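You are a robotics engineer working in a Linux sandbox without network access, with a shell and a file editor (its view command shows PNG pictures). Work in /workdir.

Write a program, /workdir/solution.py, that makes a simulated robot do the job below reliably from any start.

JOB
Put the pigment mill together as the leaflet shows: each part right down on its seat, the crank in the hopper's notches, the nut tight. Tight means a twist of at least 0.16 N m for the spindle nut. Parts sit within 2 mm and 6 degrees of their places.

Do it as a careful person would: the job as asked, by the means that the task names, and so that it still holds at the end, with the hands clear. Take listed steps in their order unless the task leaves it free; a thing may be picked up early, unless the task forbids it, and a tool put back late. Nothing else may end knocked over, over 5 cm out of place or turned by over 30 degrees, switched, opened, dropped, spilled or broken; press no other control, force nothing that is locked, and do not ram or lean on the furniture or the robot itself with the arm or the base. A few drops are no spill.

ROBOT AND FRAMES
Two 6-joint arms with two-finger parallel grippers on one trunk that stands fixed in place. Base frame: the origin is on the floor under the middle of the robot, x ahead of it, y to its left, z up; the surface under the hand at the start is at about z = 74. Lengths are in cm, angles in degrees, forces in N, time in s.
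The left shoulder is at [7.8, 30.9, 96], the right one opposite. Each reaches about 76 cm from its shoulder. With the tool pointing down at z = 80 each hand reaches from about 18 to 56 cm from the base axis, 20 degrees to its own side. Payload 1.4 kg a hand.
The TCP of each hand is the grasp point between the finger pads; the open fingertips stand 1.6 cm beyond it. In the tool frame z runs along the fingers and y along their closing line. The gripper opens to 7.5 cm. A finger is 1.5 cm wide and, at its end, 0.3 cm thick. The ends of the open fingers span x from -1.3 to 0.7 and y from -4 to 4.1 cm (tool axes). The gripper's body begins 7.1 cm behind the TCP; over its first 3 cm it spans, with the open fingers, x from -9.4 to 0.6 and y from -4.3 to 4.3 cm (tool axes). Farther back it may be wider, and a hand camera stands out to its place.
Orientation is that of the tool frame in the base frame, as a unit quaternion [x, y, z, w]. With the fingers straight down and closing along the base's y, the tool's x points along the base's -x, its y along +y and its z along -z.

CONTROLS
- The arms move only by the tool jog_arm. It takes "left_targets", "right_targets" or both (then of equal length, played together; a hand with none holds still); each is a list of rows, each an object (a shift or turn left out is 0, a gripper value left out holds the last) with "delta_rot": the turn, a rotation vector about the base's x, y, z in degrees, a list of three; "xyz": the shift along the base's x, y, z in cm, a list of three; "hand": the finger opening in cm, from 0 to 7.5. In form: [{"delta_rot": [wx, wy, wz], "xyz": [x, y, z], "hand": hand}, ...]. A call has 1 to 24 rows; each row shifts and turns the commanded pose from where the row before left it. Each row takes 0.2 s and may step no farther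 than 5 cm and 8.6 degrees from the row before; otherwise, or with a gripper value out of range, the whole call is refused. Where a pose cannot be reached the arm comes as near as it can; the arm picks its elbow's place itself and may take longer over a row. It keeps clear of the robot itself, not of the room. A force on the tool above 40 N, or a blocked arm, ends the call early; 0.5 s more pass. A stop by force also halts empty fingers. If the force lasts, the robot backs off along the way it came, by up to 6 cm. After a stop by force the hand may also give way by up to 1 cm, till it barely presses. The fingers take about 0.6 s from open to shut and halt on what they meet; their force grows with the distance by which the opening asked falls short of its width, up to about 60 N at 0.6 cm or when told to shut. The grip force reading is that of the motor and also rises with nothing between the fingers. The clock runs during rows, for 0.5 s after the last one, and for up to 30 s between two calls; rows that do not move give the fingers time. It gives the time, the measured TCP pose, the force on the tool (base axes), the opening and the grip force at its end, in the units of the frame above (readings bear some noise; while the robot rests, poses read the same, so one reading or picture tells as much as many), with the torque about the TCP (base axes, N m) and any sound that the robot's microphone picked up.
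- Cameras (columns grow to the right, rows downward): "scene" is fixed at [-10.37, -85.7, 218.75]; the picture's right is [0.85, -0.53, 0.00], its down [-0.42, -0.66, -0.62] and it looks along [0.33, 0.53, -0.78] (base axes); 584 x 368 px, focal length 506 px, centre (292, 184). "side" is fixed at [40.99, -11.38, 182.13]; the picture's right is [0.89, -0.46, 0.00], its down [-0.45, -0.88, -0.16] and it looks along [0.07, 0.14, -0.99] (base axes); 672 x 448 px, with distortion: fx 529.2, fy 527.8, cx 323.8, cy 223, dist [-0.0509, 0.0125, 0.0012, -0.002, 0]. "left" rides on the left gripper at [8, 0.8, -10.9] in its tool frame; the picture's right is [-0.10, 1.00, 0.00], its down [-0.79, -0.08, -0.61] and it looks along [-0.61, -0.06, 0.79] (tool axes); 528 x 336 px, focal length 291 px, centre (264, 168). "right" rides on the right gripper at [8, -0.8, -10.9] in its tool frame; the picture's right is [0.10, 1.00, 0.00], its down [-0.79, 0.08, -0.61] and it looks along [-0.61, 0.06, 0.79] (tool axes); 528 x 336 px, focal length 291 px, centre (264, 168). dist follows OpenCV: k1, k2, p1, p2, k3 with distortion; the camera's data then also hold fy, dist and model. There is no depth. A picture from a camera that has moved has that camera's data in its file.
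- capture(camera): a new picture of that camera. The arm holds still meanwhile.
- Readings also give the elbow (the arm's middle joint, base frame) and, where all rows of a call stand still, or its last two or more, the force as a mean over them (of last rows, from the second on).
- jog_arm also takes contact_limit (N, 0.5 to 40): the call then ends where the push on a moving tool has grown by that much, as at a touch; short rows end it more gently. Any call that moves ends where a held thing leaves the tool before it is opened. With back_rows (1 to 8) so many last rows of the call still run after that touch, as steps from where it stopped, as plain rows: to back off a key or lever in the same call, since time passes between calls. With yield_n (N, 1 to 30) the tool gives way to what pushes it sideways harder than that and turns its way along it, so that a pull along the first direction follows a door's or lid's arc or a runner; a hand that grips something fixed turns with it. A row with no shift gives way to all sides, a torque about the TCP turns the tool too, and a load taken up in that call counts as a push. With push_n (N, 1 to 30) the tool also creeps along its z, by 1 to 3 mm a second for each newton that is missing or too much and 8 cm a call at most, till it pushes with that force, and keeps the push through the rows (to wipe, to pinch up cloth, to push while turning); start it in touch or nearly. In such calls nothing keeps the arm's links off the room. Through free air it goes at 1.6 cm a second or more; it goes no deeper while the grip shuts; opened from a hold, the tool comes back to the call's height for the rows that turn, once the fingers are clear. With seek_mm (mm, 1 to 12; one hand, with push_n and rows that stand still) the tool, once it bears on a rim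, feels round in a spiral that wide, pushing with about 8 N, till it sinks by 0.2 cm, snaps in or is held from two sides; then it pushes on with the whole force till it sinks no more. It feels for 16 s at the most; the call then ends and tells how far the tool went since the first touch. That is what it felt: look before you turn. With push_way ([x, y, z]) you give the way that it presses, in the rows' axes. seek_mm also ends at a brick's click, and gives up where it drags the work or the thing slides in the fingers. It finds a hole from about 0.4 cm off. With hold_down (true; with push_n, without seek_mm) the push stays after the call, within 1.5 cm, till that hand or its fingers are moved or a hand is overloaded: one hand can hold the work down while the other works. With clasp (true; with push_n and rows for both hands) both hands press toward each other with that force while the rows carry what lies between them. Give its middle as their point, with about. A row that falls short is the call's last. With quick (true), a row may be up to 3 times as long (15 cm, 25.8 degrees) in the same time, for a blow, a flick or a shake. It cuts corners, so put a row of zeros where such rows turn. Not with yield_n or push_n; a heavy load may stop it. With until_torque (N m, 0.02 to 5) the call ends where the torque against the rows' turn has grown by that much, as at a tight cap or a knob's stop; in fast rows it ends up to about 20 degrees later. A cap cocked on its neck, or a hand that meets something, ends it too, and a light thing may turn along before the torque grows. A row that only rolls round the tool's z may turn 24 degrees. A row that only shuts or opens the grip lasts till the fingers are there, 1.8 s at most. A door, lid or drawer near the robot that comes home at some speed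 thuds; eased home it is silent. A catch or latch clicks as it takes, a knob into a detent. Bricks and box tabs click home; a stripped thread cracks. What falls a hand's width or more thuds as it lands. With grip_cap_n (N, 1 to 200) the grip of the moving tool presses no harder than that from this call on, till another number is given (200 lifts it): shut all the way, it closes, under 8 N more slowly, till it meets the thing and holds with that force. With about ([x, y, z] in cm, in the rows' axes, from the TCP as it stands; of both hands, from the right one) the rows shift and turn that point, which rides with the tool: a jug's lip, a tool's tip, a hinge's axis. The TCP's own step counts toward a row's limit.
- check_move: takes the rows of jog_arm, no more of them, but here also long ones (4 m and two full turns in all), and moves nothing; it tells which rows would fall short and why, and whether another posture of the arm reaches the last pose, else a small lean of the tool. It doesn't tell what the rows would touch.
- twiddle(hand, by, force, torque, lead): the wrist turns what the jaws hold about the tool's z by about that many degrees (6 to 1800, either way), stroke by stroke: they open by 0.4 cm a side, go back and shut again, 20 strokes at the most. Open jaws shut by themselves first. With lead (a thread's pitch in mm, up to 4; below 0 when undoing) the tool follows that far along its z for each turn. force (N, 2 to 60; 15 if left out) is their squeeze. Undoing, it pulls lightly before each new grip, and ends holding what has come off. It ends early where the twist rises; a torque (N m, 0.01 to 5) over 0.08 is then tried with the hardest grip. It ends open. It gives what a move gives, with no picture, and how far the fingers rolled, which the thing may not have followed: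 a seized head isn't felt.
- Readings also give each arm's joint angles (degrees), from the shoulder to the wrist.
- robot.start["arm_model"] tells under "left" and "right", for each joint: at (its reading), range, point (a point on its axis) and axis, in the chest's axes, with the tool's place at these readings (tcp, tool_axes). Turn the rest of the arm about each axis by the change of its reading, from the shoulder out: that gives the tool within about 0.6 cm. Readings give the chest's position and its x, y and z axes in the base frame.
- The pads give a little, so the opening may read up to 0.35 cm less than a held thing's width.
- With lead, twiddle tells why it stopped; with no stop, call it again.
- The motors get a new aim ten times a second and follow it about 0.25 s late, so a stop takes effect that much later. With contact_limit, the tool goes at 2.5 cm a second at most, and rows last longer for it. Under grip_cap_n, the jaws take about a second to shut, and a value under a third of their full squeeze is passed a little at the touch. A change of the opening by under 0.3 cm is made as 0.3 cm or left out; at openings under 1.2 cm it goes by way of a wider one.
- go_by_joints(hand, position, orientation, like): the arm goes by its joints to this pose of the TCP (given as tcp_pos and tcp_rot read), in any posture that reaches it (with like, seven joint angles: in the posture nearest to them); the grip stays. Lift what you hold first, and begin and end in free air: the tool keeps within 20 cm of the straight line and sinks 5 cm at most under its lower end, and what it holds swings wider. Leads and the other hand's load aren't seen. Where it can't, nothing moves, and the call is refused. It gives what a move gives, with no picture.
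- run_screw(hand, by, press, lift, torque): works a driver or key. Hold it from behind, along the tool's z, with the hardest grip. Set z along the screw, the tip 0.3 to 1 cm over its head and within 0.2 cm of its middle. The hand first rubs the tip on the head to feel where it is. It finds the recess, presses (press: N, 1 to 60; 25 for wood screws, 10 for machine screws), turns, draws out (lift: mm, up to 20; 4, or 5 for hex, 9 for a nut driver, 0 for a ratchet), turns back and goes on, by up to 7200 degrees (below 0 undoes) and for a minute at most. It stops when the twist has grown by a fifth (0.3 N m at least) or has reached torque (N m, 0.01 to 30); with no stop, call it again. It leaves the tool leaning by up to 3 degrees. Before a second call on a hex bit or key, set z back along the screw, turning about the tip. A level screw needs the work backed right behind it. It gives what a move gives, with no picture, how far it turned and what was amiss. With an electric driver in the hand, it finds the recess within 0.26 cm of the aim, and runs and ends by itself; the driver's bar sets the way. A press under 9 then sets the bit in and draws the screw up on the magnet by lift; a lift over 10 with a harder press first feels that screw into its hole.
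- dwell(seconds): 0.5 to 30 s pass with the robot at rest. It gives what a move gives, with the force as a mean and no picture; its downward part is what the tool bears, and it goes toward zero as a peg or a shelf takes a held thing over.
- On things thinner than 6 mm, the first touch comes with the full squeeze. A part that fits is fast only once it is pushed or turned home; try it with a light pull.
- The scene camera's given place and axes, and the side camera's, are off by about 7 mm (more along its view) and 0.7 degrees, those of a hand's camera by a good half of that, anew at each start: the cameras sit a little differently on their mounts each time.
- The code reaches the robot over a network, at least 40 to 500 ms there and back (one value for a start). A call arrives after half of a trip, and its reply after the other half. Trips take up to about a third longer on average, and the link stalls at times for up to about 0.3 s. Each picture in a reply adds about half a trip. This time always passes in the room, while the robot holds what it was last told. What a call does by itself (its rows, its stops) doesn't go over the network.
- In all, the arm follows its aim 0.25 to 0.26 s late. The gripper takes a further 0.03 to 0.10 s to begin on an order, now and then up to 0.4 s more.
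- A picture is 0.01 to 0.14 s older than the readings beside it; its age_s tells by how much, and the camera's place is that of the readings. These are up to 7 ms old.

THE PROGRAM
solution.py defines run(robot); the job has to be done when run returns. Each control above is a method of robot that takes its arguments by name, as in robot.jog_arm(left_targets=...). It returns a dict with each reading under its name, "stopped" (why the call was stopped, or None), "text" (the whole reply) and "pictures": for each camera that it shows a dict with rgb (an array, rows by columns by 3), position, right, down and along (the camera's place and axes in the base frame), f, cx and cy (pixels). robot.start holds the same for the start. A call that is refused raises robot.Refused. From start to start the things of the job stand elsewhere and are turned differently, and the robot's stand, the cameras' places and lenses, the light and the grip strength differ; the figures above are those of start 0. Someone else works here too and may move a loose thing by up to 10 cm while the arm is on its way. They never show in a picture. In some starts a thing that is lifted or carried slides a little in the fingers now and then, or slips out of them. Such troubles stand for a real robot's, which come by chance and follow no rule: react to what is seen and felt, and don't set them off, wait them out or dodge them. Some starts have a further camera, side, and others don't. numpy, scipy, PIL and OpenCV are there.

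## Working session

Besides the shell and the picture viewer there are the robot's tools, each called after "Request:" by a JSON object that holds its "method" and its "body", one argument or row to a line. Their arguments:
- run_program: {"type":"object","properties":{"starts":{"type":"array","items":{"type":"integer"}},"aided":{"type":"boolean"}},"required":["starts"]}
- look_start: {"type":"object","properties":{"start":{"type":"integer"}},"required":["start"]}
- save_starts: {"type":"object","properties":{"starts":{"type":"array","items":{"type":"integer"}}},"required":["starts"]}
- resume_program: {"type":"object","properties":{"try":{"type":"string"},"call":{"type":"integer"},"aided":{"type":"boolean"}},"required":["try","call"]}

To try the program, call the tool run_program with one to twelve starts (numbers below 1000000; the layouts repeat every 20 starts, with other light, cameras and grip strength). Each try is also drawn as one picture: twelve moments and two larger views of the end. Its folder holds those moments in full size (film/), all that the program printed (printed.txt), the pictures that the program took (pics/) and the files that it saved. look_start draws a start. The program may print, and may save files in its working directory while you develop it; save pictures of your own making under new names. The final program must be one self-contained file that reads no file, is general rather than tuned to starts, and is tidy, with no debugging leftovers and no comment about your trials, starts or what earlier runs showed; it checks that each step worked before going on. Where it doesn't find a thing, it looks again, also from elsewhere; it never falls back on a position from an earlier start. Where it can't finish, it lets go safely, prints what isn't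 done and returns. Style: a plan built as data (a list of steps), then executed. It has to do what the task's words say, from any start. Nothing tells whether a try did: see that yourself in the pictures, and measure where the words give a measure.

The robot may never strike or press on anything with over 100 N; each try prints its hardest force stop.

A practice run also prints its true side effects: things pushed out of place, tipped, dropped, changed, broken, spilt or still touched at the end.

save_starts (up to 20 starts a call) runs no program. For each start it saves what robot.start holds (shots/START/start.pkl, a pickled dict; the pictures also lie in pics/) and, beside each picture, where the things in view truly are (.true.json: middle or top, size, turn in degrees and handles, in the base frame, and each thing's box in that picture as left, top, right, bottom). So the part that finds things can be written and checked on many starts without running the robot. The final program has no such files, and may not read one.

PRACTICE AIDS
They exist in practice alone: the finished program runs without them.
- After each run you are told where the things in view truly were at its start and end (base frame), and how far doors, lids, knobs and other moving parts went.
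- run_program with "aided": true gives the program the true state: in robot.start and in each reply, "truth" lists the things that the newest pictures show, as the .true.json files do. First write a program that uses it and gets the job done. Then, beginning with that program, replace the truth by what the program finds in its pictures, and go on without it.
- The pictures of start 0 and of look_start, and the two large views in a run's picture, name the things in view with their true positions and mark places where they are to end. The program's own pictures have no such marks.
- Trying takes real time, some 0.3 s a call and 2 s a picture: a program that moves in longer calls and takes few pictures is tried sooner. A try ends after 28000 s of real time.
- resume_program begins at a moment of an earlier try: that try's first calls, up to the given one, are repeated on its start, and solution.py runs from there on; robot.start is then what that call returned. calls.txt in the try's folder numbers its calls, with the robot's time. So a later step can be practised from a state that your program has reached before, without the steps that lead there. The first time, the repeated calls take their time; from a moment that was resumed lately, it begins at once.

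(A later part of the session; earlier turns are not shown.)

View /workdir/z.png

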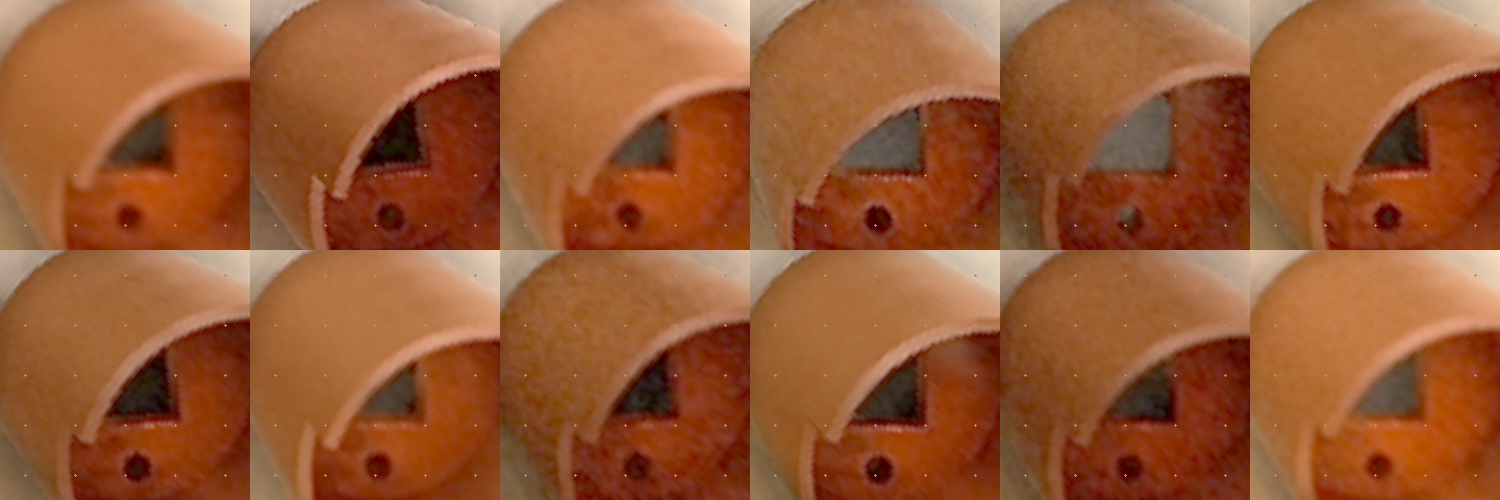

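```bash
cd /workdir/dev/src; wc -l *.py; cat a_geom.py b_shapes.py
```

```text
   104 a_geom.py
   217 b_shapes.py
   161 c_vision.py
   309 d_world.py
   100 e_motion.py
   546 f_job.py
    28 g_plan.py
   190 y_debug.py
     2 y_state.py
    40 z_exp.py
  1697 total
"""Puts the pigment mill together.

Both hand cameras fit the outlines of the parts to their pictures. One Kalman filter holds
the poses of all parts together with the errors of the arms, so every picture also
calibrates the arms. One hand carries a part while the other one watches from the side.
Units: cm, degrees. A part's frame has its origin in the middle of its underside.
"""
import itertools
import math
from dataclasses import dataclass

import cv2
import numpy as np
from scipy.linalg import block_diag
from scipy.ndimage import gaussian_filter1d
from scipy.spatial.transform import Rotation

DEG = math.pi / 180
TABLE_Z = 74.0
FARTHEST_X = 75.0                       # nothing farther ahead is within reach
GOOD_FIT, GOOD_FIND = 0.35, 0.45        # share of an outline that has to lie on edges
ENOUGH_EDGE = 30                        # samples of an outline in sight


# ---------------------------------------------------------------- geometry

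def turn(vector):
    return cv2.Rodrigues(np.asarray(vector, float) * DEG)[0]


def turn_of(R):
    return Rotation.from_matrix(R).as_rotvec() / DEG


def squared_up(R):
    u, _, v = np.linalg.svd(R)
    return u @ v


def pose(p=(0, 0, 0), R=np.eye(3)):
    T = np.eye(4)
    T[:3, :3], T[:3, 3] = R, p
    return T


def twist(x):
    return pose(x[:3], turn(x[3:]))


def twist_of(T):
    return np.r_[T[:3, 3], turn_of(T[:3, :3])]


def upright(p, yaw=0.0):
    return pose(p, turn((0, 0, yaw)))


def inv(T):
    return pose(-T[:3, :3].T @ T[:3, 3], T[:3, :3].T)


def apply(T, points):
    return np.asarray(points, float) @ T[:3, :3].T + T[:3, 3]


def between(A, B):
    """Shift and turn, in base axes, that lead from pose A to pose B."""
    return np.r_[B[:3, 3] - A[:3, 3], turn_of(B[:3, :3] @ A[:3, :3].T)]


def moved(T, step):
    return pose(T[:3, 3] + step[:3], turn(step[3:]) @ T[:3, :3])


def raised(T, height):
    return pose((0, 0, height)) @ T


def yaw_of(T):
    return math.atan2(T[1, 0] - T[0, 1], T[0, 0] + T[1, 1]) / DEG


def tilt_of(T):
    return math.acos(np.clip(T[2, 2], -1, 1)) / DEG


def leaning(T):
    """The rotation of a pose without its yaw."""
    return T[:3, :3] @ turn((0, 0, -yaw_of(T)))


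def wrap(angle, period=360):
    return (angle + period / 2) % period - period / 2


def norm(v):
    return float(np.linalg.norm(v))


def tool_axes(heading, lean):
    """Fingers that lean from straight down toward the heading; the camera trails behind."""
    return turn((0, 0, heading)) @ turn((0, -lean, 0)) @ np.diag([-1.0, 1.0, -1.0])


# ---------------------------------------------------------------- shapes
# An edge is an array of samples: a point and its tangent in each row.

SPACING = 0.3


def line(p, q, n=None):
    p, q = np.array(p, float), np.array(q, float)
    n = n or max(2, round(norm(q - p) / SPACING))
    along = (np.arange(n) + 0.8) / (n + 0.6)
    return np.c_[p + np.outer(along, q - p), np.tile((q - p) / norm(q - p), (n, 1))]


def ring(r, z, x=0.0, n=None):
    a = np.linspace(0, 2 * math.pi, n or int(np.clip(20 * r, 12, 72)), endpoint=False)
    return np.c_[x + r * np.cos(a), r * np.sin(a), 0 * a + z, -np.sin(a), np.cos(a), 0 * a]


def placed(T, edge):
    return np.c_[apply(T, edge[:, :3]), edge[:, 3:] @ T[:3, :3].T]


def corners(half):
    return [(half, half), (-half, half), (-half, -half), (half, -half)]


def square(half, z):
    c = corners(half)
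    return np.vstack([line((*c[i - 1], z), (*c[i], z), 6) for i in range(4)])


def posts(half, z0, z1):
    return np.vstack([line((*c, z0), (*c, z1), 3) for c in corners(half)])


class Block:
    def __init__(self, xs, half_y, zs):
        self.xs, self.half_y, self.zs = xs, half_y, zs

    def holds(self, P, grow):
        return ((P[..., 0] > self.xs[0] - grow) & (P[..., 0] < self.xs[1] + grow)
                & (abs(P[..., 1]) < self.half_y + grow)
                & (P[..., 2] > self.zs[0] - grow) & (P[..., 2] < self.zs[1] + grow))

    def silhouette(self, eye, hollow):
        return []


class Lathe:
    """A round (or square) solid, given by its (radius, height) profile from the bottom up."""

    def __init__(self, *profile, x=0.0, round=True):
        self.r, self.z = np.array(profile, float).T
        self.x, self.round = x, round

    def holds(self, P, grow):
        x, y = abs(P[..., 0] - self.x), abs(P[..., 1])
        r = np.sqrt(x * x + y * y) if self.round else np.maximum(x, y)
        return ((P[..., 2] > self.z[0] - grow) & (P[..., 2] < self.z[-1] + grow)
                & (r < np.interp(P[..., 2], self.z, self.r) + grow))

    def silhouette(self, eye, hollow):
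        """The edges where a face turned toward the eye meets one turned away."""
        end = 99 if hollow else 0
        r, z = np.r_[end, self.r, end], np.r_[self.z[0], self.z, self.z[-1]]
        dr, dz = np.diff(r), np.diff(z)
        edges = []
        for i in range(1, len(r) - 1):
            E = ring(r[i], z[i], self.x) if self.round else square(r[i], z[i])
            ray = eye - E[:, :3]
            outward = ray[:, 0] * E[:, 4] - ray[:, 1] * E[:, 3]
            below, above = (dz[k] * outward - dr[k] * ray[:, 2] for k in (i - 1, i))
            edges.append(E[below * above < 0])
        distance, bearing = math.hypot(eye[0] - self.x, eye[1]), math.atan2(eye[1], eye[0] - self.x)
        for i in range(1, len(r) - 2) if self.round and not hollow else ():
            at_eye = r[i] + dr[i] / dz[i] * (eye[2] - z[i])
            if dz[i] > 0.35 and abs(at_eye) < distance:
                for a in bearing + np.array([1, -1]) * math.acos(at_eye / distance):
                    edges.append(line(*[(self.x + r[k] * math.cos(a), r[k] * math.sin(a), z[k])
                                        for k in (i, i + 1)]))
        return edges


class Fingers:
    """Both fingers in the tool frame, as sections at the heights Z."""
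    Z = (-6.2, -5.0, -2.5, -0.6, 0.6, 1.6)
    FAR_X = (-6.7, -5.84, -4.09, -2.58, -1.61, -0.44)
    NEAR_X = (0.47, 0.49, 0.53, 0.56, 0.58, 0.6)
    INNER_Y = (0.25, 0.21, 0.12, 0.05, 0.01, -0.03)
    OUTER_Y = (2.9, 2.52, 1.41, 0.63, 0.46, 0.24)

    def __init__(self, opening):
        self.half = opening / 2

    def holds(self, P, grow):
        x, y, z = P[..., 0], abs(P[..., 1]) - self.half, P[..., 2]
        return ((z > -7.2) & (z < self.Z[-1] + grow) & (y > -grow) & (x < 0.6 + grow)
                & (x > np.interp(z, self.Z, self.FAR_X) - grow)
                & (y < np.interp(z, self.Z, self.OUTER_Y) + grow))

    def silhouette(self, eye, hollow):
        rims = [(self.NEAR_X, self.OUTER_Y), (self.FAR_X, self.INNER_Y)]
        return [line(*[(x[k], side * (self.half + y[k]), self.Z[k]) for k in (i, i + 1)])
                for side in (1, -1) for x, y in rims for i in range(1, 5)]


class Shape:
    """Solids, less the holes, plus the inserts; creases are edges that show from any side."""

    def __init__(self, solids, holes=(), inserts=(), creases=(), *, middle, radius):
        self.solids, self.holes, self.inserts = list(solids), list(holes), list(inserts)
        self.creases, self.middle, self.radius = list(creases), np.array(middle, float), radius

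    def holds(self, P, grow):
        inside = np.any([s.holds(P, grow) for s in self.solids], axis=0)
        for hole in self.holes:
            inside &= ~hole.holds(P, -grow)
        for insert in self.inserts:
            inside |= insert.holds(P, grow)
        return inside

    def outline(self, eye):
        edges = [e for s in self.solids + self.inserts + self.holes
                 for e in s.silhouette(eye, s in self.holes)]
        E = np.vstack(self.creases + edges)
        E = E[np.any([self.holds(E[:, :3] - (0, 0, sink), 0.08) for sink in (0, 0.08)], axis=0)]
        return E[np.unique(E.round(2), axis=0, return_index=True)[1]]

    def hides(self, P, eye, grow):
        """Which of the points lie behind this shape, seen from the eye."""
        length = np.linalg.norm(eye - P, axis=1)
        ray = (eye - P) / length[:, None]
        nearest = ((self.middle - P) * ray).sum(1)
        half = np.sqrt(np.maximum(self.radius ** 2 + nearest ** 2 - ((self.middle - P) ** 2).sum(1), 0))
        first, last = np.maximum(nearest - half, 0.05), np.minimum(nearest + half, length - 4)
        hit = last > first
        steps = first[hit, None] + (last - first)[hit, None] * np.linspace(0, 1, 70) ** 1.3
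        hit[hit] = self.holds(P[hit, None] + ray[hit, None] * steps[..., None], grow).any(1)
        return hit


HAND_BODY = [Block((-9.4, 0.6), 5.5, (-10.1, -7.1)), Block((-6.0, 2.8), 4.5, (-20.0, -10.1)),
             Block((2.8, 10.0), 2.2, (-13.5, -10.1))]


def hand_shape(opening):
    return Shape([Fingers(opening)] + HAND_BODY, middle=(0, 0, -9), radius=13.5)


def hand_points(opening):
    """Points all over a hand, for clearance checks."""
    fingers = np.vstack(Fingers(opening).silhouette(None, False))[:, :3]
    blocks = [np.mgrid[b.xs[0]:b.xs[1]:9j, -b.half_y:b.half_y:9j, b.zs[0]:b.zs[1]:5j].reshape(3, -1).T
              for b in HAND_BODY]
    return np.vstack([fingers] + blocks)


# ---------------------------------------------------------------- the kit
# Colours are relative to the surface around a part: log brightness, red - green, blue - green.

@dataclass(frozen=True, eq=False)
class Model:
    name: str
    shape: Shape
    symmetry: int                  # the turn after which it looks the same (0: any)
    spots: np.ndarray              # points on its top ...
    colour: tuple                  # ... and their colour
    surround: np.ndarray           # points on the surface around it


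MILL = Model(
    "mill base",
    Shape([Lathe((5.75, 0), (5.75, 0.78), (5.56, 0.92), (2.35, 2.0), (2.02, 3.05), (4.97, 4.18), (4.97, 5.37))],
          [Lathe((4.67, 4.64), (4.67, 5.5))],
          [Lathe((0.8, 4), (0.8, 5.58), (0.6, 5.8), round=False), Lathe((0.38, 5.8), (0.38, 13.72), (0.14, 14.12))],
          [ring(4.97, 5.37), ring(4.67, 5.37), ring(4.67, 4.64),
           square(0.8, 4.64), square(0.8, 5.58), posts(0.8, 4.64, 5.58)], middle=(0, 0, 6), radius=8.6),
    90, ring(3.5, 4.7, n=10), (-0.3, -0.29, 0.64), ring(9.0, 0, n=15))
BEDSTONE = Model(
    "bedstone",
    Shape([Lathe((2.69, 0), (2.79, 0.11), (2.79, 1.89), (2.68, 2.0))],
          [Lathe((0.82, -1), (0.82, 1.87), (0.95, 2.0), (0.95, 2.1), round=False)], [],
          [ring(2.79, 1.89), square(0.82, 1.87)], middle=(0, 0, 1), radius=3.1),
    90, ring(2.0, 2.0, n=10), (-0.2, -0.16, 0.31), ring(4.6, 0, n=15))
RUNNER = Model(
    "runner stone",
    Shape([Lathe((2.69, 0), (2.79, 0.1), (2.79, 2.09), (2.68, 2.22)),
           Lathe((0.9, 2.0), (0.9, 2.85), (0.77, 3.0), round=False)],
          [Lathe((0.39, -1), (0.39, 3.1))], [],
          [ring(2.79, 2.09), square(0.9, 2.22), square(0.9, 2.85), posts(0.9, 2.22, 2.85), ring(0.39, 3.0)],
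          middle=(0, 0, 1.2), radius=3.2),
    90, ring(2.0, 2.2, n=10), (0.33, -0.11, 0.14), ring(4.6, 0, n=15))
HOPPER = Model(
    "copper hopper",
    Shape([Lathe((2.62, 0), (2.86, 3.41))],
          [Lathe((2.42, 0.25), (2.69, 3.55)), Block((-9, 9), 0.88, (2.86, 9)), Block((-0.89, 0.89), 0.89, (-1, 2))],
          [], [ring(2.68, 3.41), square(0.89, 0.25)]
          + [line((x, y, 2.86), (x, y, 3.41), 4) for x in (2.63, -2.63) for y in (0.88, -0.88)]
          + [line((x, -0.7, 2.86), (x, 0.7, 2.86), 5) for x in (2.68, -2.68)], middle=(0, 0, 1.7), radius=3.4),
    180, ring(2.0, 2.4, n=10), (-1.05, 0.6, -0.4), ring(4.8, 0, n=15))
CRANK = Model(
    "crank",
    Shape([Block((-4.78, 7.36), 0.74, (0, 0.74)), Lathe((1.57, 0.13), (1.57, 0.94), (1.4, 1.13), x=-4.78),
           Lathe((0.73, 0.74), (0.87, 2.83), (0.74, 3.75), (0.42, 3.98), x=6.52)],
          [Lathe((0.42, -1), (0.42, 0.9))], [],
          [line((-3.4, y, z), (7.36, y, z), 24) for y in (0.74, -0.74) for z in (0, 0.74)]
          + [line((7.36, -0.74, z), (7.36, 0.74, z), 4) for z in (0, 0.74)]
          + [line((7.36, y, 0), (7.36, y, 0.74), 3) for y in (0.74, -0.74)]
          + [ring(1.57, 0.94, -4.78), ring(0.42, 0.74)], middle=(0.6, 0, 1.5), radius=7.6),
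    360, np.vstack([ring(0.9, 1.1, -4.78, 4), line((-3, 0, 0.7), (5.5, 0, 0.7), 6)]), (-0.85, -0.13, 0.32),
    np.vstack([line((-5, y, -0.5), (6, y, -0.5), 7) for y in (3, -3)]))
NUT = Model(
    "spindle nut",
    Shape([Lathe((0.79, 0), (0.79, 0.45), (1.57, 0.55), (1.57, 1.36), (1.5, 1.5))], [Lathe((0.39, -1), (0.39, 1.6))],
          [], [ring(1.5, 1.5), ring(0.39, 1.5)], middle=(0, 0, 0.8), radius=1.9),
    0, ring(1.05, 1.5, n=10), (-0.9, 0.24, -0.54), ring(3.0, 0, n=15))
```

```bash
cd /workdir/dev/src; cat c_vision.py d_world.py
```

```text
# ---------------------------------------------------------------- pictures

@dataclass
class Fit:
    """A shape's pose in the camera, what the edges tell about it, and how well they agree."""
    pose: np.ndarray
    information: np.ndarray = None
    pull: np.ndarray = None
    score: float = 0.0
    samples: int = 0


class Picture:
    LAST_ROW = 268                 # the gripper's rail fills the picture from here down

    def __init__(self, data):
        self.rgb = data["rgb"].astype(np.float32)
        self.f, self.centre = data["f"], np.array([data["cx"], data["cy"]]) - 0.5
        self.height, self.width = self.rgb.shape[:2]
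        self.edge_maps = None

    def project(self, P):
        return self.centre + self.f * P[..., :2] / np.maximum(P[..., 2:], 0.5)

    def shows(self, uv):
        return (uv > 3).all(-1) & (uv < (self.width - 4, self.LAST_ROW)).all(-1)

    def sample(self, uv):
        uv = uv.astype(np.float32)
        return cv2.remap(self.rgb, uv[..., 0], uv[..., 1], cv2.INTER_LINEAR, borderMode=cv2.BORDER_REPLICATE)

    def marks(self, T, E):
        """Pixels and normals of edge samples, and how the pixels move with a twist of the shape."""
        P = apply(T, E[:, :3])
        uv = self.project(P)
        slope = np.concatenate([np.tile(self.f * np.eye(2), (len(P), 1, 1)), (self.centre - uv)[..., None]], 2)
        slope = slope / np.maximum(P[:, 2], 0.5)[:, None, None] @ T[:3, :3]
        tangent = (slope @ E[:, 3:, None])[..., 0]
        normal = tangent[:, ::-1] * (-1, 1) / (np.linalg.norm(tangent, axis=1, keepdims=True) + 1e-9)
        return uv, normal, np.concatenate([slope, np.cross(E[:, None, :3], slope) * DEG], 2)

    def nearest_edges(self, uv, normal, reach):
        """Offset to the best edge along each normal, and a weight for its strength."""
        offsets = np.arange(-2 * reach - 2, 2 * reach + 2.01, 0.5)
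        across, along = uv[:, None] + offsets[:, None] * normal[:, None], normal[:, None, ::-1] * (1, -1)
        profile = sum(self.sample(across + k * along) for k in (-1.3, 0, 1.3)) / 3
        rise = 2 * np.linalg.norm(gaussian_filter1d(profile, 1.3, axis=1, order=1), axis=2)
        strength = rise / (rise + 0.08 * (gaussian_filter1d(profile.mean(2), 3, axis=1) + 30))
        peak = np.zeros(rise.shape, bool)
        peak[:, 2:-2] = (rise[:, 2:-2] >= rise[:, 1:-3]) & (rise[:, 2:-2] > rise[:, 3:-1])
        merit = peak * strength ** 2 * np.exp(-0.5 * (offsets / reach) ** 2)
        i, k = np.arange(len(uv)), merit.argmax(1).clip(1, len(offsets) - 2)
        a, b, c = rise[i, k - 1], rise[i, k], rise[i, k + 1]
        offset = offsets[k] + 0.25 * np.clip((a - c) / np.minimum(a - 2 * b + c, -1e-6), -1, 1)
        return offset, np.clip((strength[i, k] - 0.2) / 0.35, 0, 1) * (merit[i, k] > 0) * self.shows(uv)

    def edge_map(self, uv, normal):
        """How much blurred edge with the given normal there is at the pixels."""
        if self.edge_maps is None:
            smooth = cv2.GaussianBlur(self.rgb, (0, 0), 0.8)
            gx, gy = cv2.Sobel(smooth, -1, 1, 0) / 8, cv2.Sobel(smooth, -1, 0, 1) / 8
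            xx, xy, yy = (gx * gx).sum(2), (gx * gy).sum(2), (gy * gy).sum(2)
            rise, angle = np.sqrt(xx + yy), 0.5 * np.arctan2(2 * xy, xx - yy)
            strength = (rise / (rise + 0.06 * (cv2.GaussianBlur(smooth.mean(2), (0, 0), 1.5) + 30))) ** 2
            maps = np.array([strength * (np.cos(angle - k * math.pi / 12) ** 2) ** 6 for k in range(12)])
            self.edge_maps = np.array([cv2.GaussianBlur(m, (0, 0), 2.0) - 0.7 * cv2.GaussianBlur(m, (0, 0), 5.0)
                                       for m in maps])
        way = np.rint(np.arctan2(normal[:, 1], normal[:, 0]) * 12 / math.pi).astype(int) % 12
        u, v = np.rint(uv[..., 0]).astype(int), np.rint(uv[..., 1]).astype(int)
        return self.edge_maps[way, v.clip(0, self.height - 1), u.clip(0, self.width - 1)] * self.shows(uv)

    def guesses(self, T, E, doubt):
        """Twists, drawn from the doubt about pose T, that bring the edges near ones in the picture."""
        uv, normal, motion = self.marks(T, E[::1 + len(E) // 90])
        blur = np.einsum("nai,ij,naj->n", motion, doubt, motion).mean() ** 0.5
        if blur < 1.0:
            return [np.zeros(6)]
        rng = np.random.default_rng(0)

        def draw(spread, count):
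            values, axes = np.linalg.eigh(spread)
            return rng.normal(size=(count, 6)) * np.sqrt(np.maximum(values, 0)) @ axes.T

        def merit(twists):
            return self.edge_map(uv + np.einsum("nai,ki->kna", motion, twists), normal).mean(1)

        def distinct(twists, count):
            twists, chosen = twists[np.argsort(-merit(twists))[:400]], []
            while len(twists) and len(chosen) < count:
                chosen.append(twists[0])
                apart = twists - twists[0]
                twists = twists[np.einsum("ki,ij,kj->k", apart, metric, apart) > 2.5 ** 2]
            return chosen

        metric = np.einsum("nai,naj->ij", motion, motion) / len(uv)
        near = np.linalg.solve(np.eye(6) + doubt @ metric / 1.5 ** 2, doubt)
        found = distinct(draw(2 * doubt, int(np.clip(150 * blur ** 1.5, 400, 12000))), 10)
        for _ in range(2):
            found = distinct(np.vstack([z + draw(near, 150) for z in found]), 6)
        return [np.zeros(6)] + found[:4]

    def refine(self, T, edges_at, doubt, start, reaches):
        """Robust least squares of the edge offsets, held to pose T by the doubt about it."""
        z = start
        for i, reach in enumerate(reaches):
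            if i % 4 == 0:
                E = edges_at(T @ twist(z))
            if len(E) < 8:
                return Fit(T)
            seen = T @ twist(z)
            uv, normal, motion = self.marks(seen, E)
            offset, strength = self.nearest_edges(uv, normal, reach)
            A = (normal[:, None] @ motion)[:, 0]
            weight = strength / (1 + (2 * offset / reach) ** 2) / (0.6 * reach) ** 2
            information, pull = A.T @ (A * weight[:, None]), A.T @ (weight * offset)
            last, z = z, np.linalg.solve(np.eye(6) + doubt @ information, doubt @ (pull + information @ z))
        agreement = strength * np.exp(-(offset / 0.8) ** 2)
        surprise = last @ np.linalg.solve(doubt + 1e-5 * np.eye(6), last)
        return Fit(seen, information, pull, (agreement.sum() - 0.25 * surprise) / (len(E) + 10), len(E))

    def fit(self, T, edges_at, doubt):
        E = edges_at(T)
        if len(E) < 8:
            return Fit(T)
        tries = [self.refine(T, lambda _: E, doubt, z, (2.5, 2, 1.5, 1.2)) for z in self.guesses(T, E, doubt)]
        best = max(tries, key=lambda fit: fit.score)
        return self.refine(T, edges_at, doubt, twist_of(inv(T) @ best.pose), (1.5, 1.5, 1.2, 1, 1, 1, 1))

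    def colour_match(self, model, poses):
        """For poses of a part in the camera: how well its top shows the part's colour (0 to 1)."""
        def colours(points):
            P = np.einsum("kij,nj->kni", poses[:, :3, :3], points[:, :3]) + poses[:, None, :3, 3]
            c = np.log(self.sample(self.project(P)) + 8)
            return np.stack([c.mean(2), c[..., 0] - c[..., 1], c[..., 2] - c[..., 1]], 2)

        contrast = colours(model.spots) - np.median(colours(model.surround), axis=1)[:, None]
        tolerance = np.array([0.25, 0.08, 0.08]) + np.array([0.35, 0.25, 0.25]) * np.abs(model.colour)
        return np.exp(-0.5 * (((contrast - model.colour) / tolerance) ** 2).sum(2)).mean(1)

    def candidates(self, model, camera, rest):
        """Poses at the height of the pose `rest` where the colours fit the part."""
        uv = np.mgrid[4:self.width - 4:3, 4:self.LAST_ROW:3].reshape(2, -1).T
        rays = np.c_[(uv - self.centre) / self.f, np.ones(len(uv))] @ camera[:3, :3].T
        rays = rays[rays[:, 2] < -0.2]
        places = camera[:3, 3] + rays * ((rest[2, 3] - camera[2, 3]) / rays[:, 2:])
        places = places[(np.linalg.norm(places - camera[:3, 3], axis=1) < 55) & (places[:, 0] < FARTHEST_X)]
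        if not len(places):
            return []
        yaws = range(0, 360, 10) if model.symmetry == 360 else [0]
        poses = np.concatenate([np.tile(upright((0, 0, 0), yaw) @ rest, (len(places), 1, 1)) for yaw in yaws])
        poses[:, :3, 3] = np.tile(places, (len(yaws), 1))
        match = np.concatenate([self.colour_match(model, inv(camera) @ T) for T in np.split(poses, len(yaws))])
        found = []
        while match.max() > 0.3 and len(found) < 5:
            found.append(poses[match.argmax()])
            match[np.linalg.norm(poses[:, :3, 3] - found[-1][:3, 3], axis=1) < 2.5] = 0
        if model.symmetry == 360:
            found += [T @ upright((1.0, 0, 0), 180) for T in found]
        return found


# ---------------------------------------------------------------- what is known of the world

def adjoint(T):
    """Maps a twist in the frame T to one in base axes, about the base's origin."""
    A = np.zeros((6, 6))
    A[:3, :3] = A[3:, 3:] = T[:3, :3]
    A[:3, 3:] = np.cross(T[:3, 3], T[:3, :3], axis=0) * DEG
    return A


def at_point(twists, point):
    """Twists about the base's origin (columns) as shifts of a point and turns."""
    return np.vstack([twists[:3] + np.cross(twists[3:] * DEG, point, axis=0), twists[3:]])


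class Frame:
    """A pose relative to a parent frame; six entries of the filter's state are its errors, in the parent's axes."""

    def __init__(self, world, parent, local, spread):
        self.world, self.parent, self.local = world, parent, local
        self.slots = world.enlist(self, np.zeros(6))
        self.loosen(spread)

    def pose(self):
        return self.parent.pose() @ self.local if self.parent else self.local

    def axes(self):
        """Maps a twist in its own axes to one in its parent's."""
        return adjoint(pose(R=self.local[:3, :3]))

    def jacobian(self):
        J = self.parent.jacobian() if self.parent else np.zeros((6, len(self.world.doubt)))
        J[:, self.slots] += adjoint(self.pose()) @ self.axes().T
        return J

    def correct(self, errors):
        self.local = moved(self.local, errors)

    def loosen(self, spread):
        """Adds doubt, given along and about its own axes."""
        self.world.doubt[np.ix_(self.slots, self.slots)] += self.axes() * np.square(spread) @ self.axes().T

    def put(self, parent, T, spread):
        """Forget all about this frame: it is near pose T."""
        self.parent, self.local = parent, inv(parent.pose()) @ T
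        self.world.doubt[self.slots] = self.world.doubt[:, self.slots] = 0
        self.loosen(spread)

    def hand_over(self, parent, spread):
        """From now on this frame moves with another parent."""
        relative = self.world.sensitivity(self, parent)
        self.parent, self.local = parent, inv(parent.pose()) @ self.pose()
        change = np.eye(len(self.world.doubt))
        change[self.slots] = self.axes() @ relative
        self.world.doubt = change @ self.world.doubt @ change.T
        self.loosen(spread)


class Part(Frame):
    def __init__(self, world, model):
        super().__init__(world, None, np.eye(4), np.zeros(6))
        self.model, self.name, self.shape, self.known = model, model.name, model.shape, False


class Arm:
    """The tool frame: the pose that the motors report, corrected by errors of the joints."""
    OFFSET = np.array([1.2, 1.2, 1.2, 3.0, 3.0, 3.0])    # fixed for a run
    PLAY = np.array([0.2, 0.25, 0.25, 0.5, 0.5, 0.5])    # changes with posture and load

    def __init__(self, world, name, start):
        self.world, self.name = world, name
        model, chest = start["arm_model"][name], pose(start["chest position"], np.array(start["chest axes"]).T)
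        self.joints = [i for i, axis in enumerate(model["axis"]) if norm(axis) > 0.5]
        self.zero, self.range = (np.array(model[key], float)[self.joints] for key in ("at", "range"))
        self.points = apply(chest, model["point"])[self.joints]
        self.axes = [chest[:3, :3] @ model["axis"][i] / norm(model["axis"][i]) for i in self.joints]
        self.tool = chest @ pose(model["tcp"], squared_up(np.array(model["tool_axes"]).T))
        self.errors = np.zeros(12)
        self.slots = world.enlist(self, np.r_[self.OFFSET, self.PLAY])
        self.angles = self.zero
        self.read(start)
        data = start["pictures"][name]
        lens = pose(data["position"], squared_up(np.array([data["right"], data["down"], data["along"]]).T))
        self.camera = Frame(world, self, inv(self.reported) @ lens, (0.3, 0.3, 0.5, 0.4, 0.4, 0.4))

    def read(self, reply):
        name = self.name
        angles = np.array(reply[name + "_joint angles"], float)[self.joints]
        travel, self.angles = norm(angles - self.angles), angles
        self.reported = pose(reply[name + "_tcp_pos"], Rotation.from_quat(reply[name + "_tcp_rot"]).as_matrix())
        self.opening = reply[name + "_grip_width"]
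        self.force, self.torque = np.array(reply[name + "_wrist_force"]), np.array(reply[name + "_wrist_torque"])
        self.shape, self.cache = hand_shape(self.opening), None
        if travel > 0.15:
            self.forget_play(math.exp(-0.01 - travel / 80))

    def forget_play(self, kept):
        play, doubt = self.slots[6:], self.world.doubt
        doubt[play] *= kept
        doubt[:, play] *= kept
        doubt[play, play] += (1 - kept ** 2) * self.PLAY ** 2
        self.correct(np.r_[np.zeros(6), (kept - 1) * self.errors[6:]])

    def give_way(self):
        """The joints may have yielded to a load."""
        self.world.doubt[self.slots[6:], self.slots[6:]] += 2 * self.PLAY ** 2

    def forward(self, angles):
        """The tool's pose at these joint angles, and its twists (about the origin) for each joint."""
        T, points, axes = np.eye(4), [], []
        for point, axis, angle in zip(self.points, self.axes, angles - self.zero):
            points.append(apply(T, point))
            axes.append(T[:3, :3] @ axis)
            R = turn(axis * angle)
            T = T @ pose(point - R @ point, R)
        return T @ self.tool, np.c_[np.cross(points, axes) * DEG, axes].T

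    def solve(self, target, margin=4.0, start=None):
        """Joint readings at which the tool truly has the target pose; None if out of reach."""
        target, errors = target @ inv(self.state()[2]), self.errors[:6] + self.errors[6:]
        limits = self.range + (margin, -margin)
        limits[2, 0] += 3 * margin          # the elbow is never stretched out
        angles, scale = self.angles if start is None else start, np.array([1, 1, 1, 0.3, 0.3, 0.3])
        for _ in range(25):
            T, J = self.forward(angles + errors)
            miss, J = between(T, target) * scale, at_point(J, T[:3, 3]) * scale[:, None]
            if norm(miss) < 0.003:
                return angles
            step = np.linalg.solve(J.T @ J + 1e-4 * np.eye(6), J.T @ miss)
            angles = np.clip(angles + step * min(1, 25 / np.abs(step).max()), *limits.T)
        return None

    def state(self):
        if self.cache is None:
            T, J = self.forward(self.angles + self.errors[:6] + self.errors[6:])
            rounding = inv(self.forward(self.angles)[0]) @ self.reported
            self.cache = T @ rounding, J, rounding
        return self.cache

    def pose(self):
        return self.state()[0]

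    def jacobian(self):
        J = np.zeros((6, len(self.world.doubt)))
        J[:, self.slots] = np.tile(self.state()[1], 2)
        return J

    def correct(self, errors):
        self.errors, self.cache = self.errors + errors, None


class World:
    """An error-state Kalman filter over both arms, their cameras, the board and the parts."""
    FINE, ROUGH = (0.015, 0.015, 0.015, 0.15, 0.15, 0.15), (0.3, 0.3, 0.3, 5, 5, 15)     # trust in a fit

    def __init__(self, start):
        self.members, self.doubt = [], np.zeros((0, 0))
        self.arms = [Arm(self, name, start) for name in ("left", "right")]
        self.board = Frame(self, None, pose((0, 0, TABLE_Z + 1)), (0, 0, 1.5, 0, 0, 0))
        self.parts = {model.name: Part(self, model) for model in (MILL, BEDSTONE, RUNNER, HOPPER, CRANK, NUT)}

    def read(self, reply):
        for arm in self.arms:
            arm.read(reply)

    def enlist(self, member, spread):
        self.members.append(member)
        self.doubt = block_diag(self.doubt, np.diag(np.square(spread)))
        return np.arange(len(self.doubt) - len(spread), len(self.doubt))

    def sensitivity(self, frame, other):
        """How the frame's pose relative to the other one, in its own axes, depends on the state."""
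        return adjoint(inv(frame.pose())) @ (frame.jacobian() - other.jacobian())

    def doubt_between(self, frame, other):
        H = self.sensitivity(frame, other)
        return H @ self.doubt @ H.T

    def hidden(self, P, eye, but):
        """Which of the points (base frame) lie behind a hand or a known part."""
        hidden = np.zeros(len(P), bool)
        for thing in self.arms + [part for part in self.parts.values() if part.known]:
            if thing not in but:
                back = inv(thing.pose())
                hidden |= thing.shape.hides(apply(back, P), apply(back, eye), 0.12 if thing in self.arms else 0.04)
        return hidden

    def stacked(self, thing):
        """A part with all that sits on it."""
        above = [part for part in self.parts.values() if part.parent is thing and thing not in self.arms]
        return [thing] + [member for part in above for member in self.stacked(part)]

    def visible_edges(self, thing, camera, picture):
        """A function from the thing's pose in the camera to its edge samples in plain sight."""
        lens, members = camera.pose(), self.stacked(thing)
        shapes = [(member.shape, inv(member.pose()) @ thing.pose()) for member in members]

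        def edges_at(T):
            eye = inv(T)[:3, 3]
            E = np.vstack([placed(inv(into), shape.outline(apply(into, eye))) for shape, into in shapes])
            P = apply(T, E[:, :3])
            E = E[picture.shows(picture.project(P)) & (P[:, 2] > 3)]
            for shape, into in shapes if thing not in self.arms else ():
                E = E[~shape.hides(apply(into, E[:, :3]), apply(into, eye), -0.04)]
            return E[~self.hidden(apply(lens @ T, E[:, :3]), lens[:3, 3], members)]

        return edges_at

    def fit(self, thing, camera, picture, extra=np.zeros(6)):
        return picture.fit(inv(camera.pose()) @ thing.pose(), self.visible_edges(thing, camera, picture),
                           self.doubt_between(thing, camera) + np.diag(np.square(extra)))

    def absorb(self, thing, camera, fit, error=FINE):
        damping = np.linalg.inv(np.eye(6) + fit.information * np.square(error))
        information, pull, total = damping @ fit.information, damping @ fit.pull, np.zeros(len(self.doubt))
        for _ in range(3):
            H = self.sensitivity(thing, camera)
            gain = self.doubt @ H.T @ np.linalg.inv(np.eye(6) + information @ H @ self.doubt @ H.T)
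            miss = twist_of(inv(thing.pose()) @ camera.pose() @ fit.pose)
            step = gain @ (pull + information @ (miss + H @ total)) - total
            total += step
            for member in self.members:
                member.correct(step[member.slots])
        self.doubt -= gain @ information @ H @ self.doubt
        self.doubt = (self.doubt + self.doubt.T) / 2

    def centre(self, part, base):
        """Takes in that a part is on the axis of another."""
        T = inv(base.pose()) @ part.pose()
        T[:2, 3] = 0
        self.absorb(part, base, Fit(T, np.diag([2e3, 2e3, 0, 0, 0, 0]), np.zeros(6)))

    def line_up(self, part, camera, picture):
        """While the camera's place is vague, takes no more from a part than roughly where it is."""
        if np.trace(self.doubt_between(part, camera)[:3, :3]) > 0.6 ** 2:
            fit = self.fit(part, camera, picture, (0, 0, 0, 0, 0, 6))
            if fit.score > GOOD_FIT:
                self.absorb(part, camera, fit, self.ROUGH)

    def check_yaw(self, part, camera, picture):
        """Tries a round part at all its yaws, in case it was first seen from too far to tell."""
        local, symmetry, doubt = part.local, part.model.symmetry, (0, 0, 0, 0, 0, 6)

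        def score(yaw):
            part.local = local @ upright((0, 0, 0), yaw)
            return self.fit(part, camera, picture, doubt).score + 0.015 * (yaw == 0)

        if 0 < symmetry < 360:
            part.local = local @ upright((0, 0, 0), max(range(-symmetry // 2, symmetry // 2, 15), key=score))
            part.loosen(doubt)

    def track(self, thing, camera, picture, slack=None, arm=None):
        """Corrects the state by the thing's edges. It may be off by the slack; if so, then by fault of the arm if given.

        Returns True if it is there, False if it is not, None if the picture cannot tell.
        """
        fit = self.fit(thing, camera, picture)
        if slack is not None and fit.samples >= ENOUGH_EDGE:
            shifted = self.fit(thing, camera, picture, slack)
            if shifted.score > max(fit.score + 0.06, GOOD_FIND):
                fit = shifted
                if arm:
                    arm.give_way()
                else:
                    thing.loosen(slack)
        thing.score = fit.score
        if fit.score > GOOD_FIT:
            self.absorb(thing, camera, fit)
            return True
        return False if fit.samples >= ENOUGH_EDGE else None

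    def search(self, part, camera, picture):
        """Looks for a part anywhere on or beside the board. If it is not in the picture, nothing changes."""
        model, before = part.model, (part.parent, part.local, self.doubt.copy())
        on_rests = model is CRANK
        rest = self.board.pose() @ upright((0, 0, 0.5 * on_rests), yaw_of(part.pose()))
        flat = (1.0, 1.0, 0.5, 1.5, 1.5, 8) if on_rests else (0.6, 0.6, 0.02, 0.15, 0.15, 8)

        def attempt(T, spread):
            part.put(self.board, T, spread)
            fit = self.fit(part, camera, picture)
            return fit.score * picture.colour_match(model, fit.pose[None])[0] ** 0.2, T, spread, fit

        def best_of(tries):
            return max(tries, key=lambda result: result[0], default=(0,))

        def settled(spread):
            best = best_of(attempt(T, spread) for T in candidates)
            if best[0] > 0.2 and model.symmetry:
                yaws = range(-model.symmetry // 2, model.symmetry // 2, 15) if model.symmetry < 360 else [0]
                best = best_of(attempt(best[1] @ upright((0, 0, 0), yaw), spread) for yaw in yaws)
                yaw = yaw_of(inv(best[1]) @ camera.pose() @ best[3].pose)
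                best = attempt(best[1] @ upright((0, 0, 0), yaw), spread)
            return best

        candidates = picture.candidates(model, camera.pose(), rest)
        best = settled(flat)
        if best[0] < GOOD_FIND and before[0] is not None:
            best = settled((1.0, 1.0, 0.8, 10, 10, 8))
        part.score = best[0]
        if best[0] < GOOD_FIND:
            part.parent, part.local, self.doubt = before
            return False
        part.put(self.board, best[1], best[2])
        self.absorb(part, camera, best[3])
        part.known = True
        return True
```

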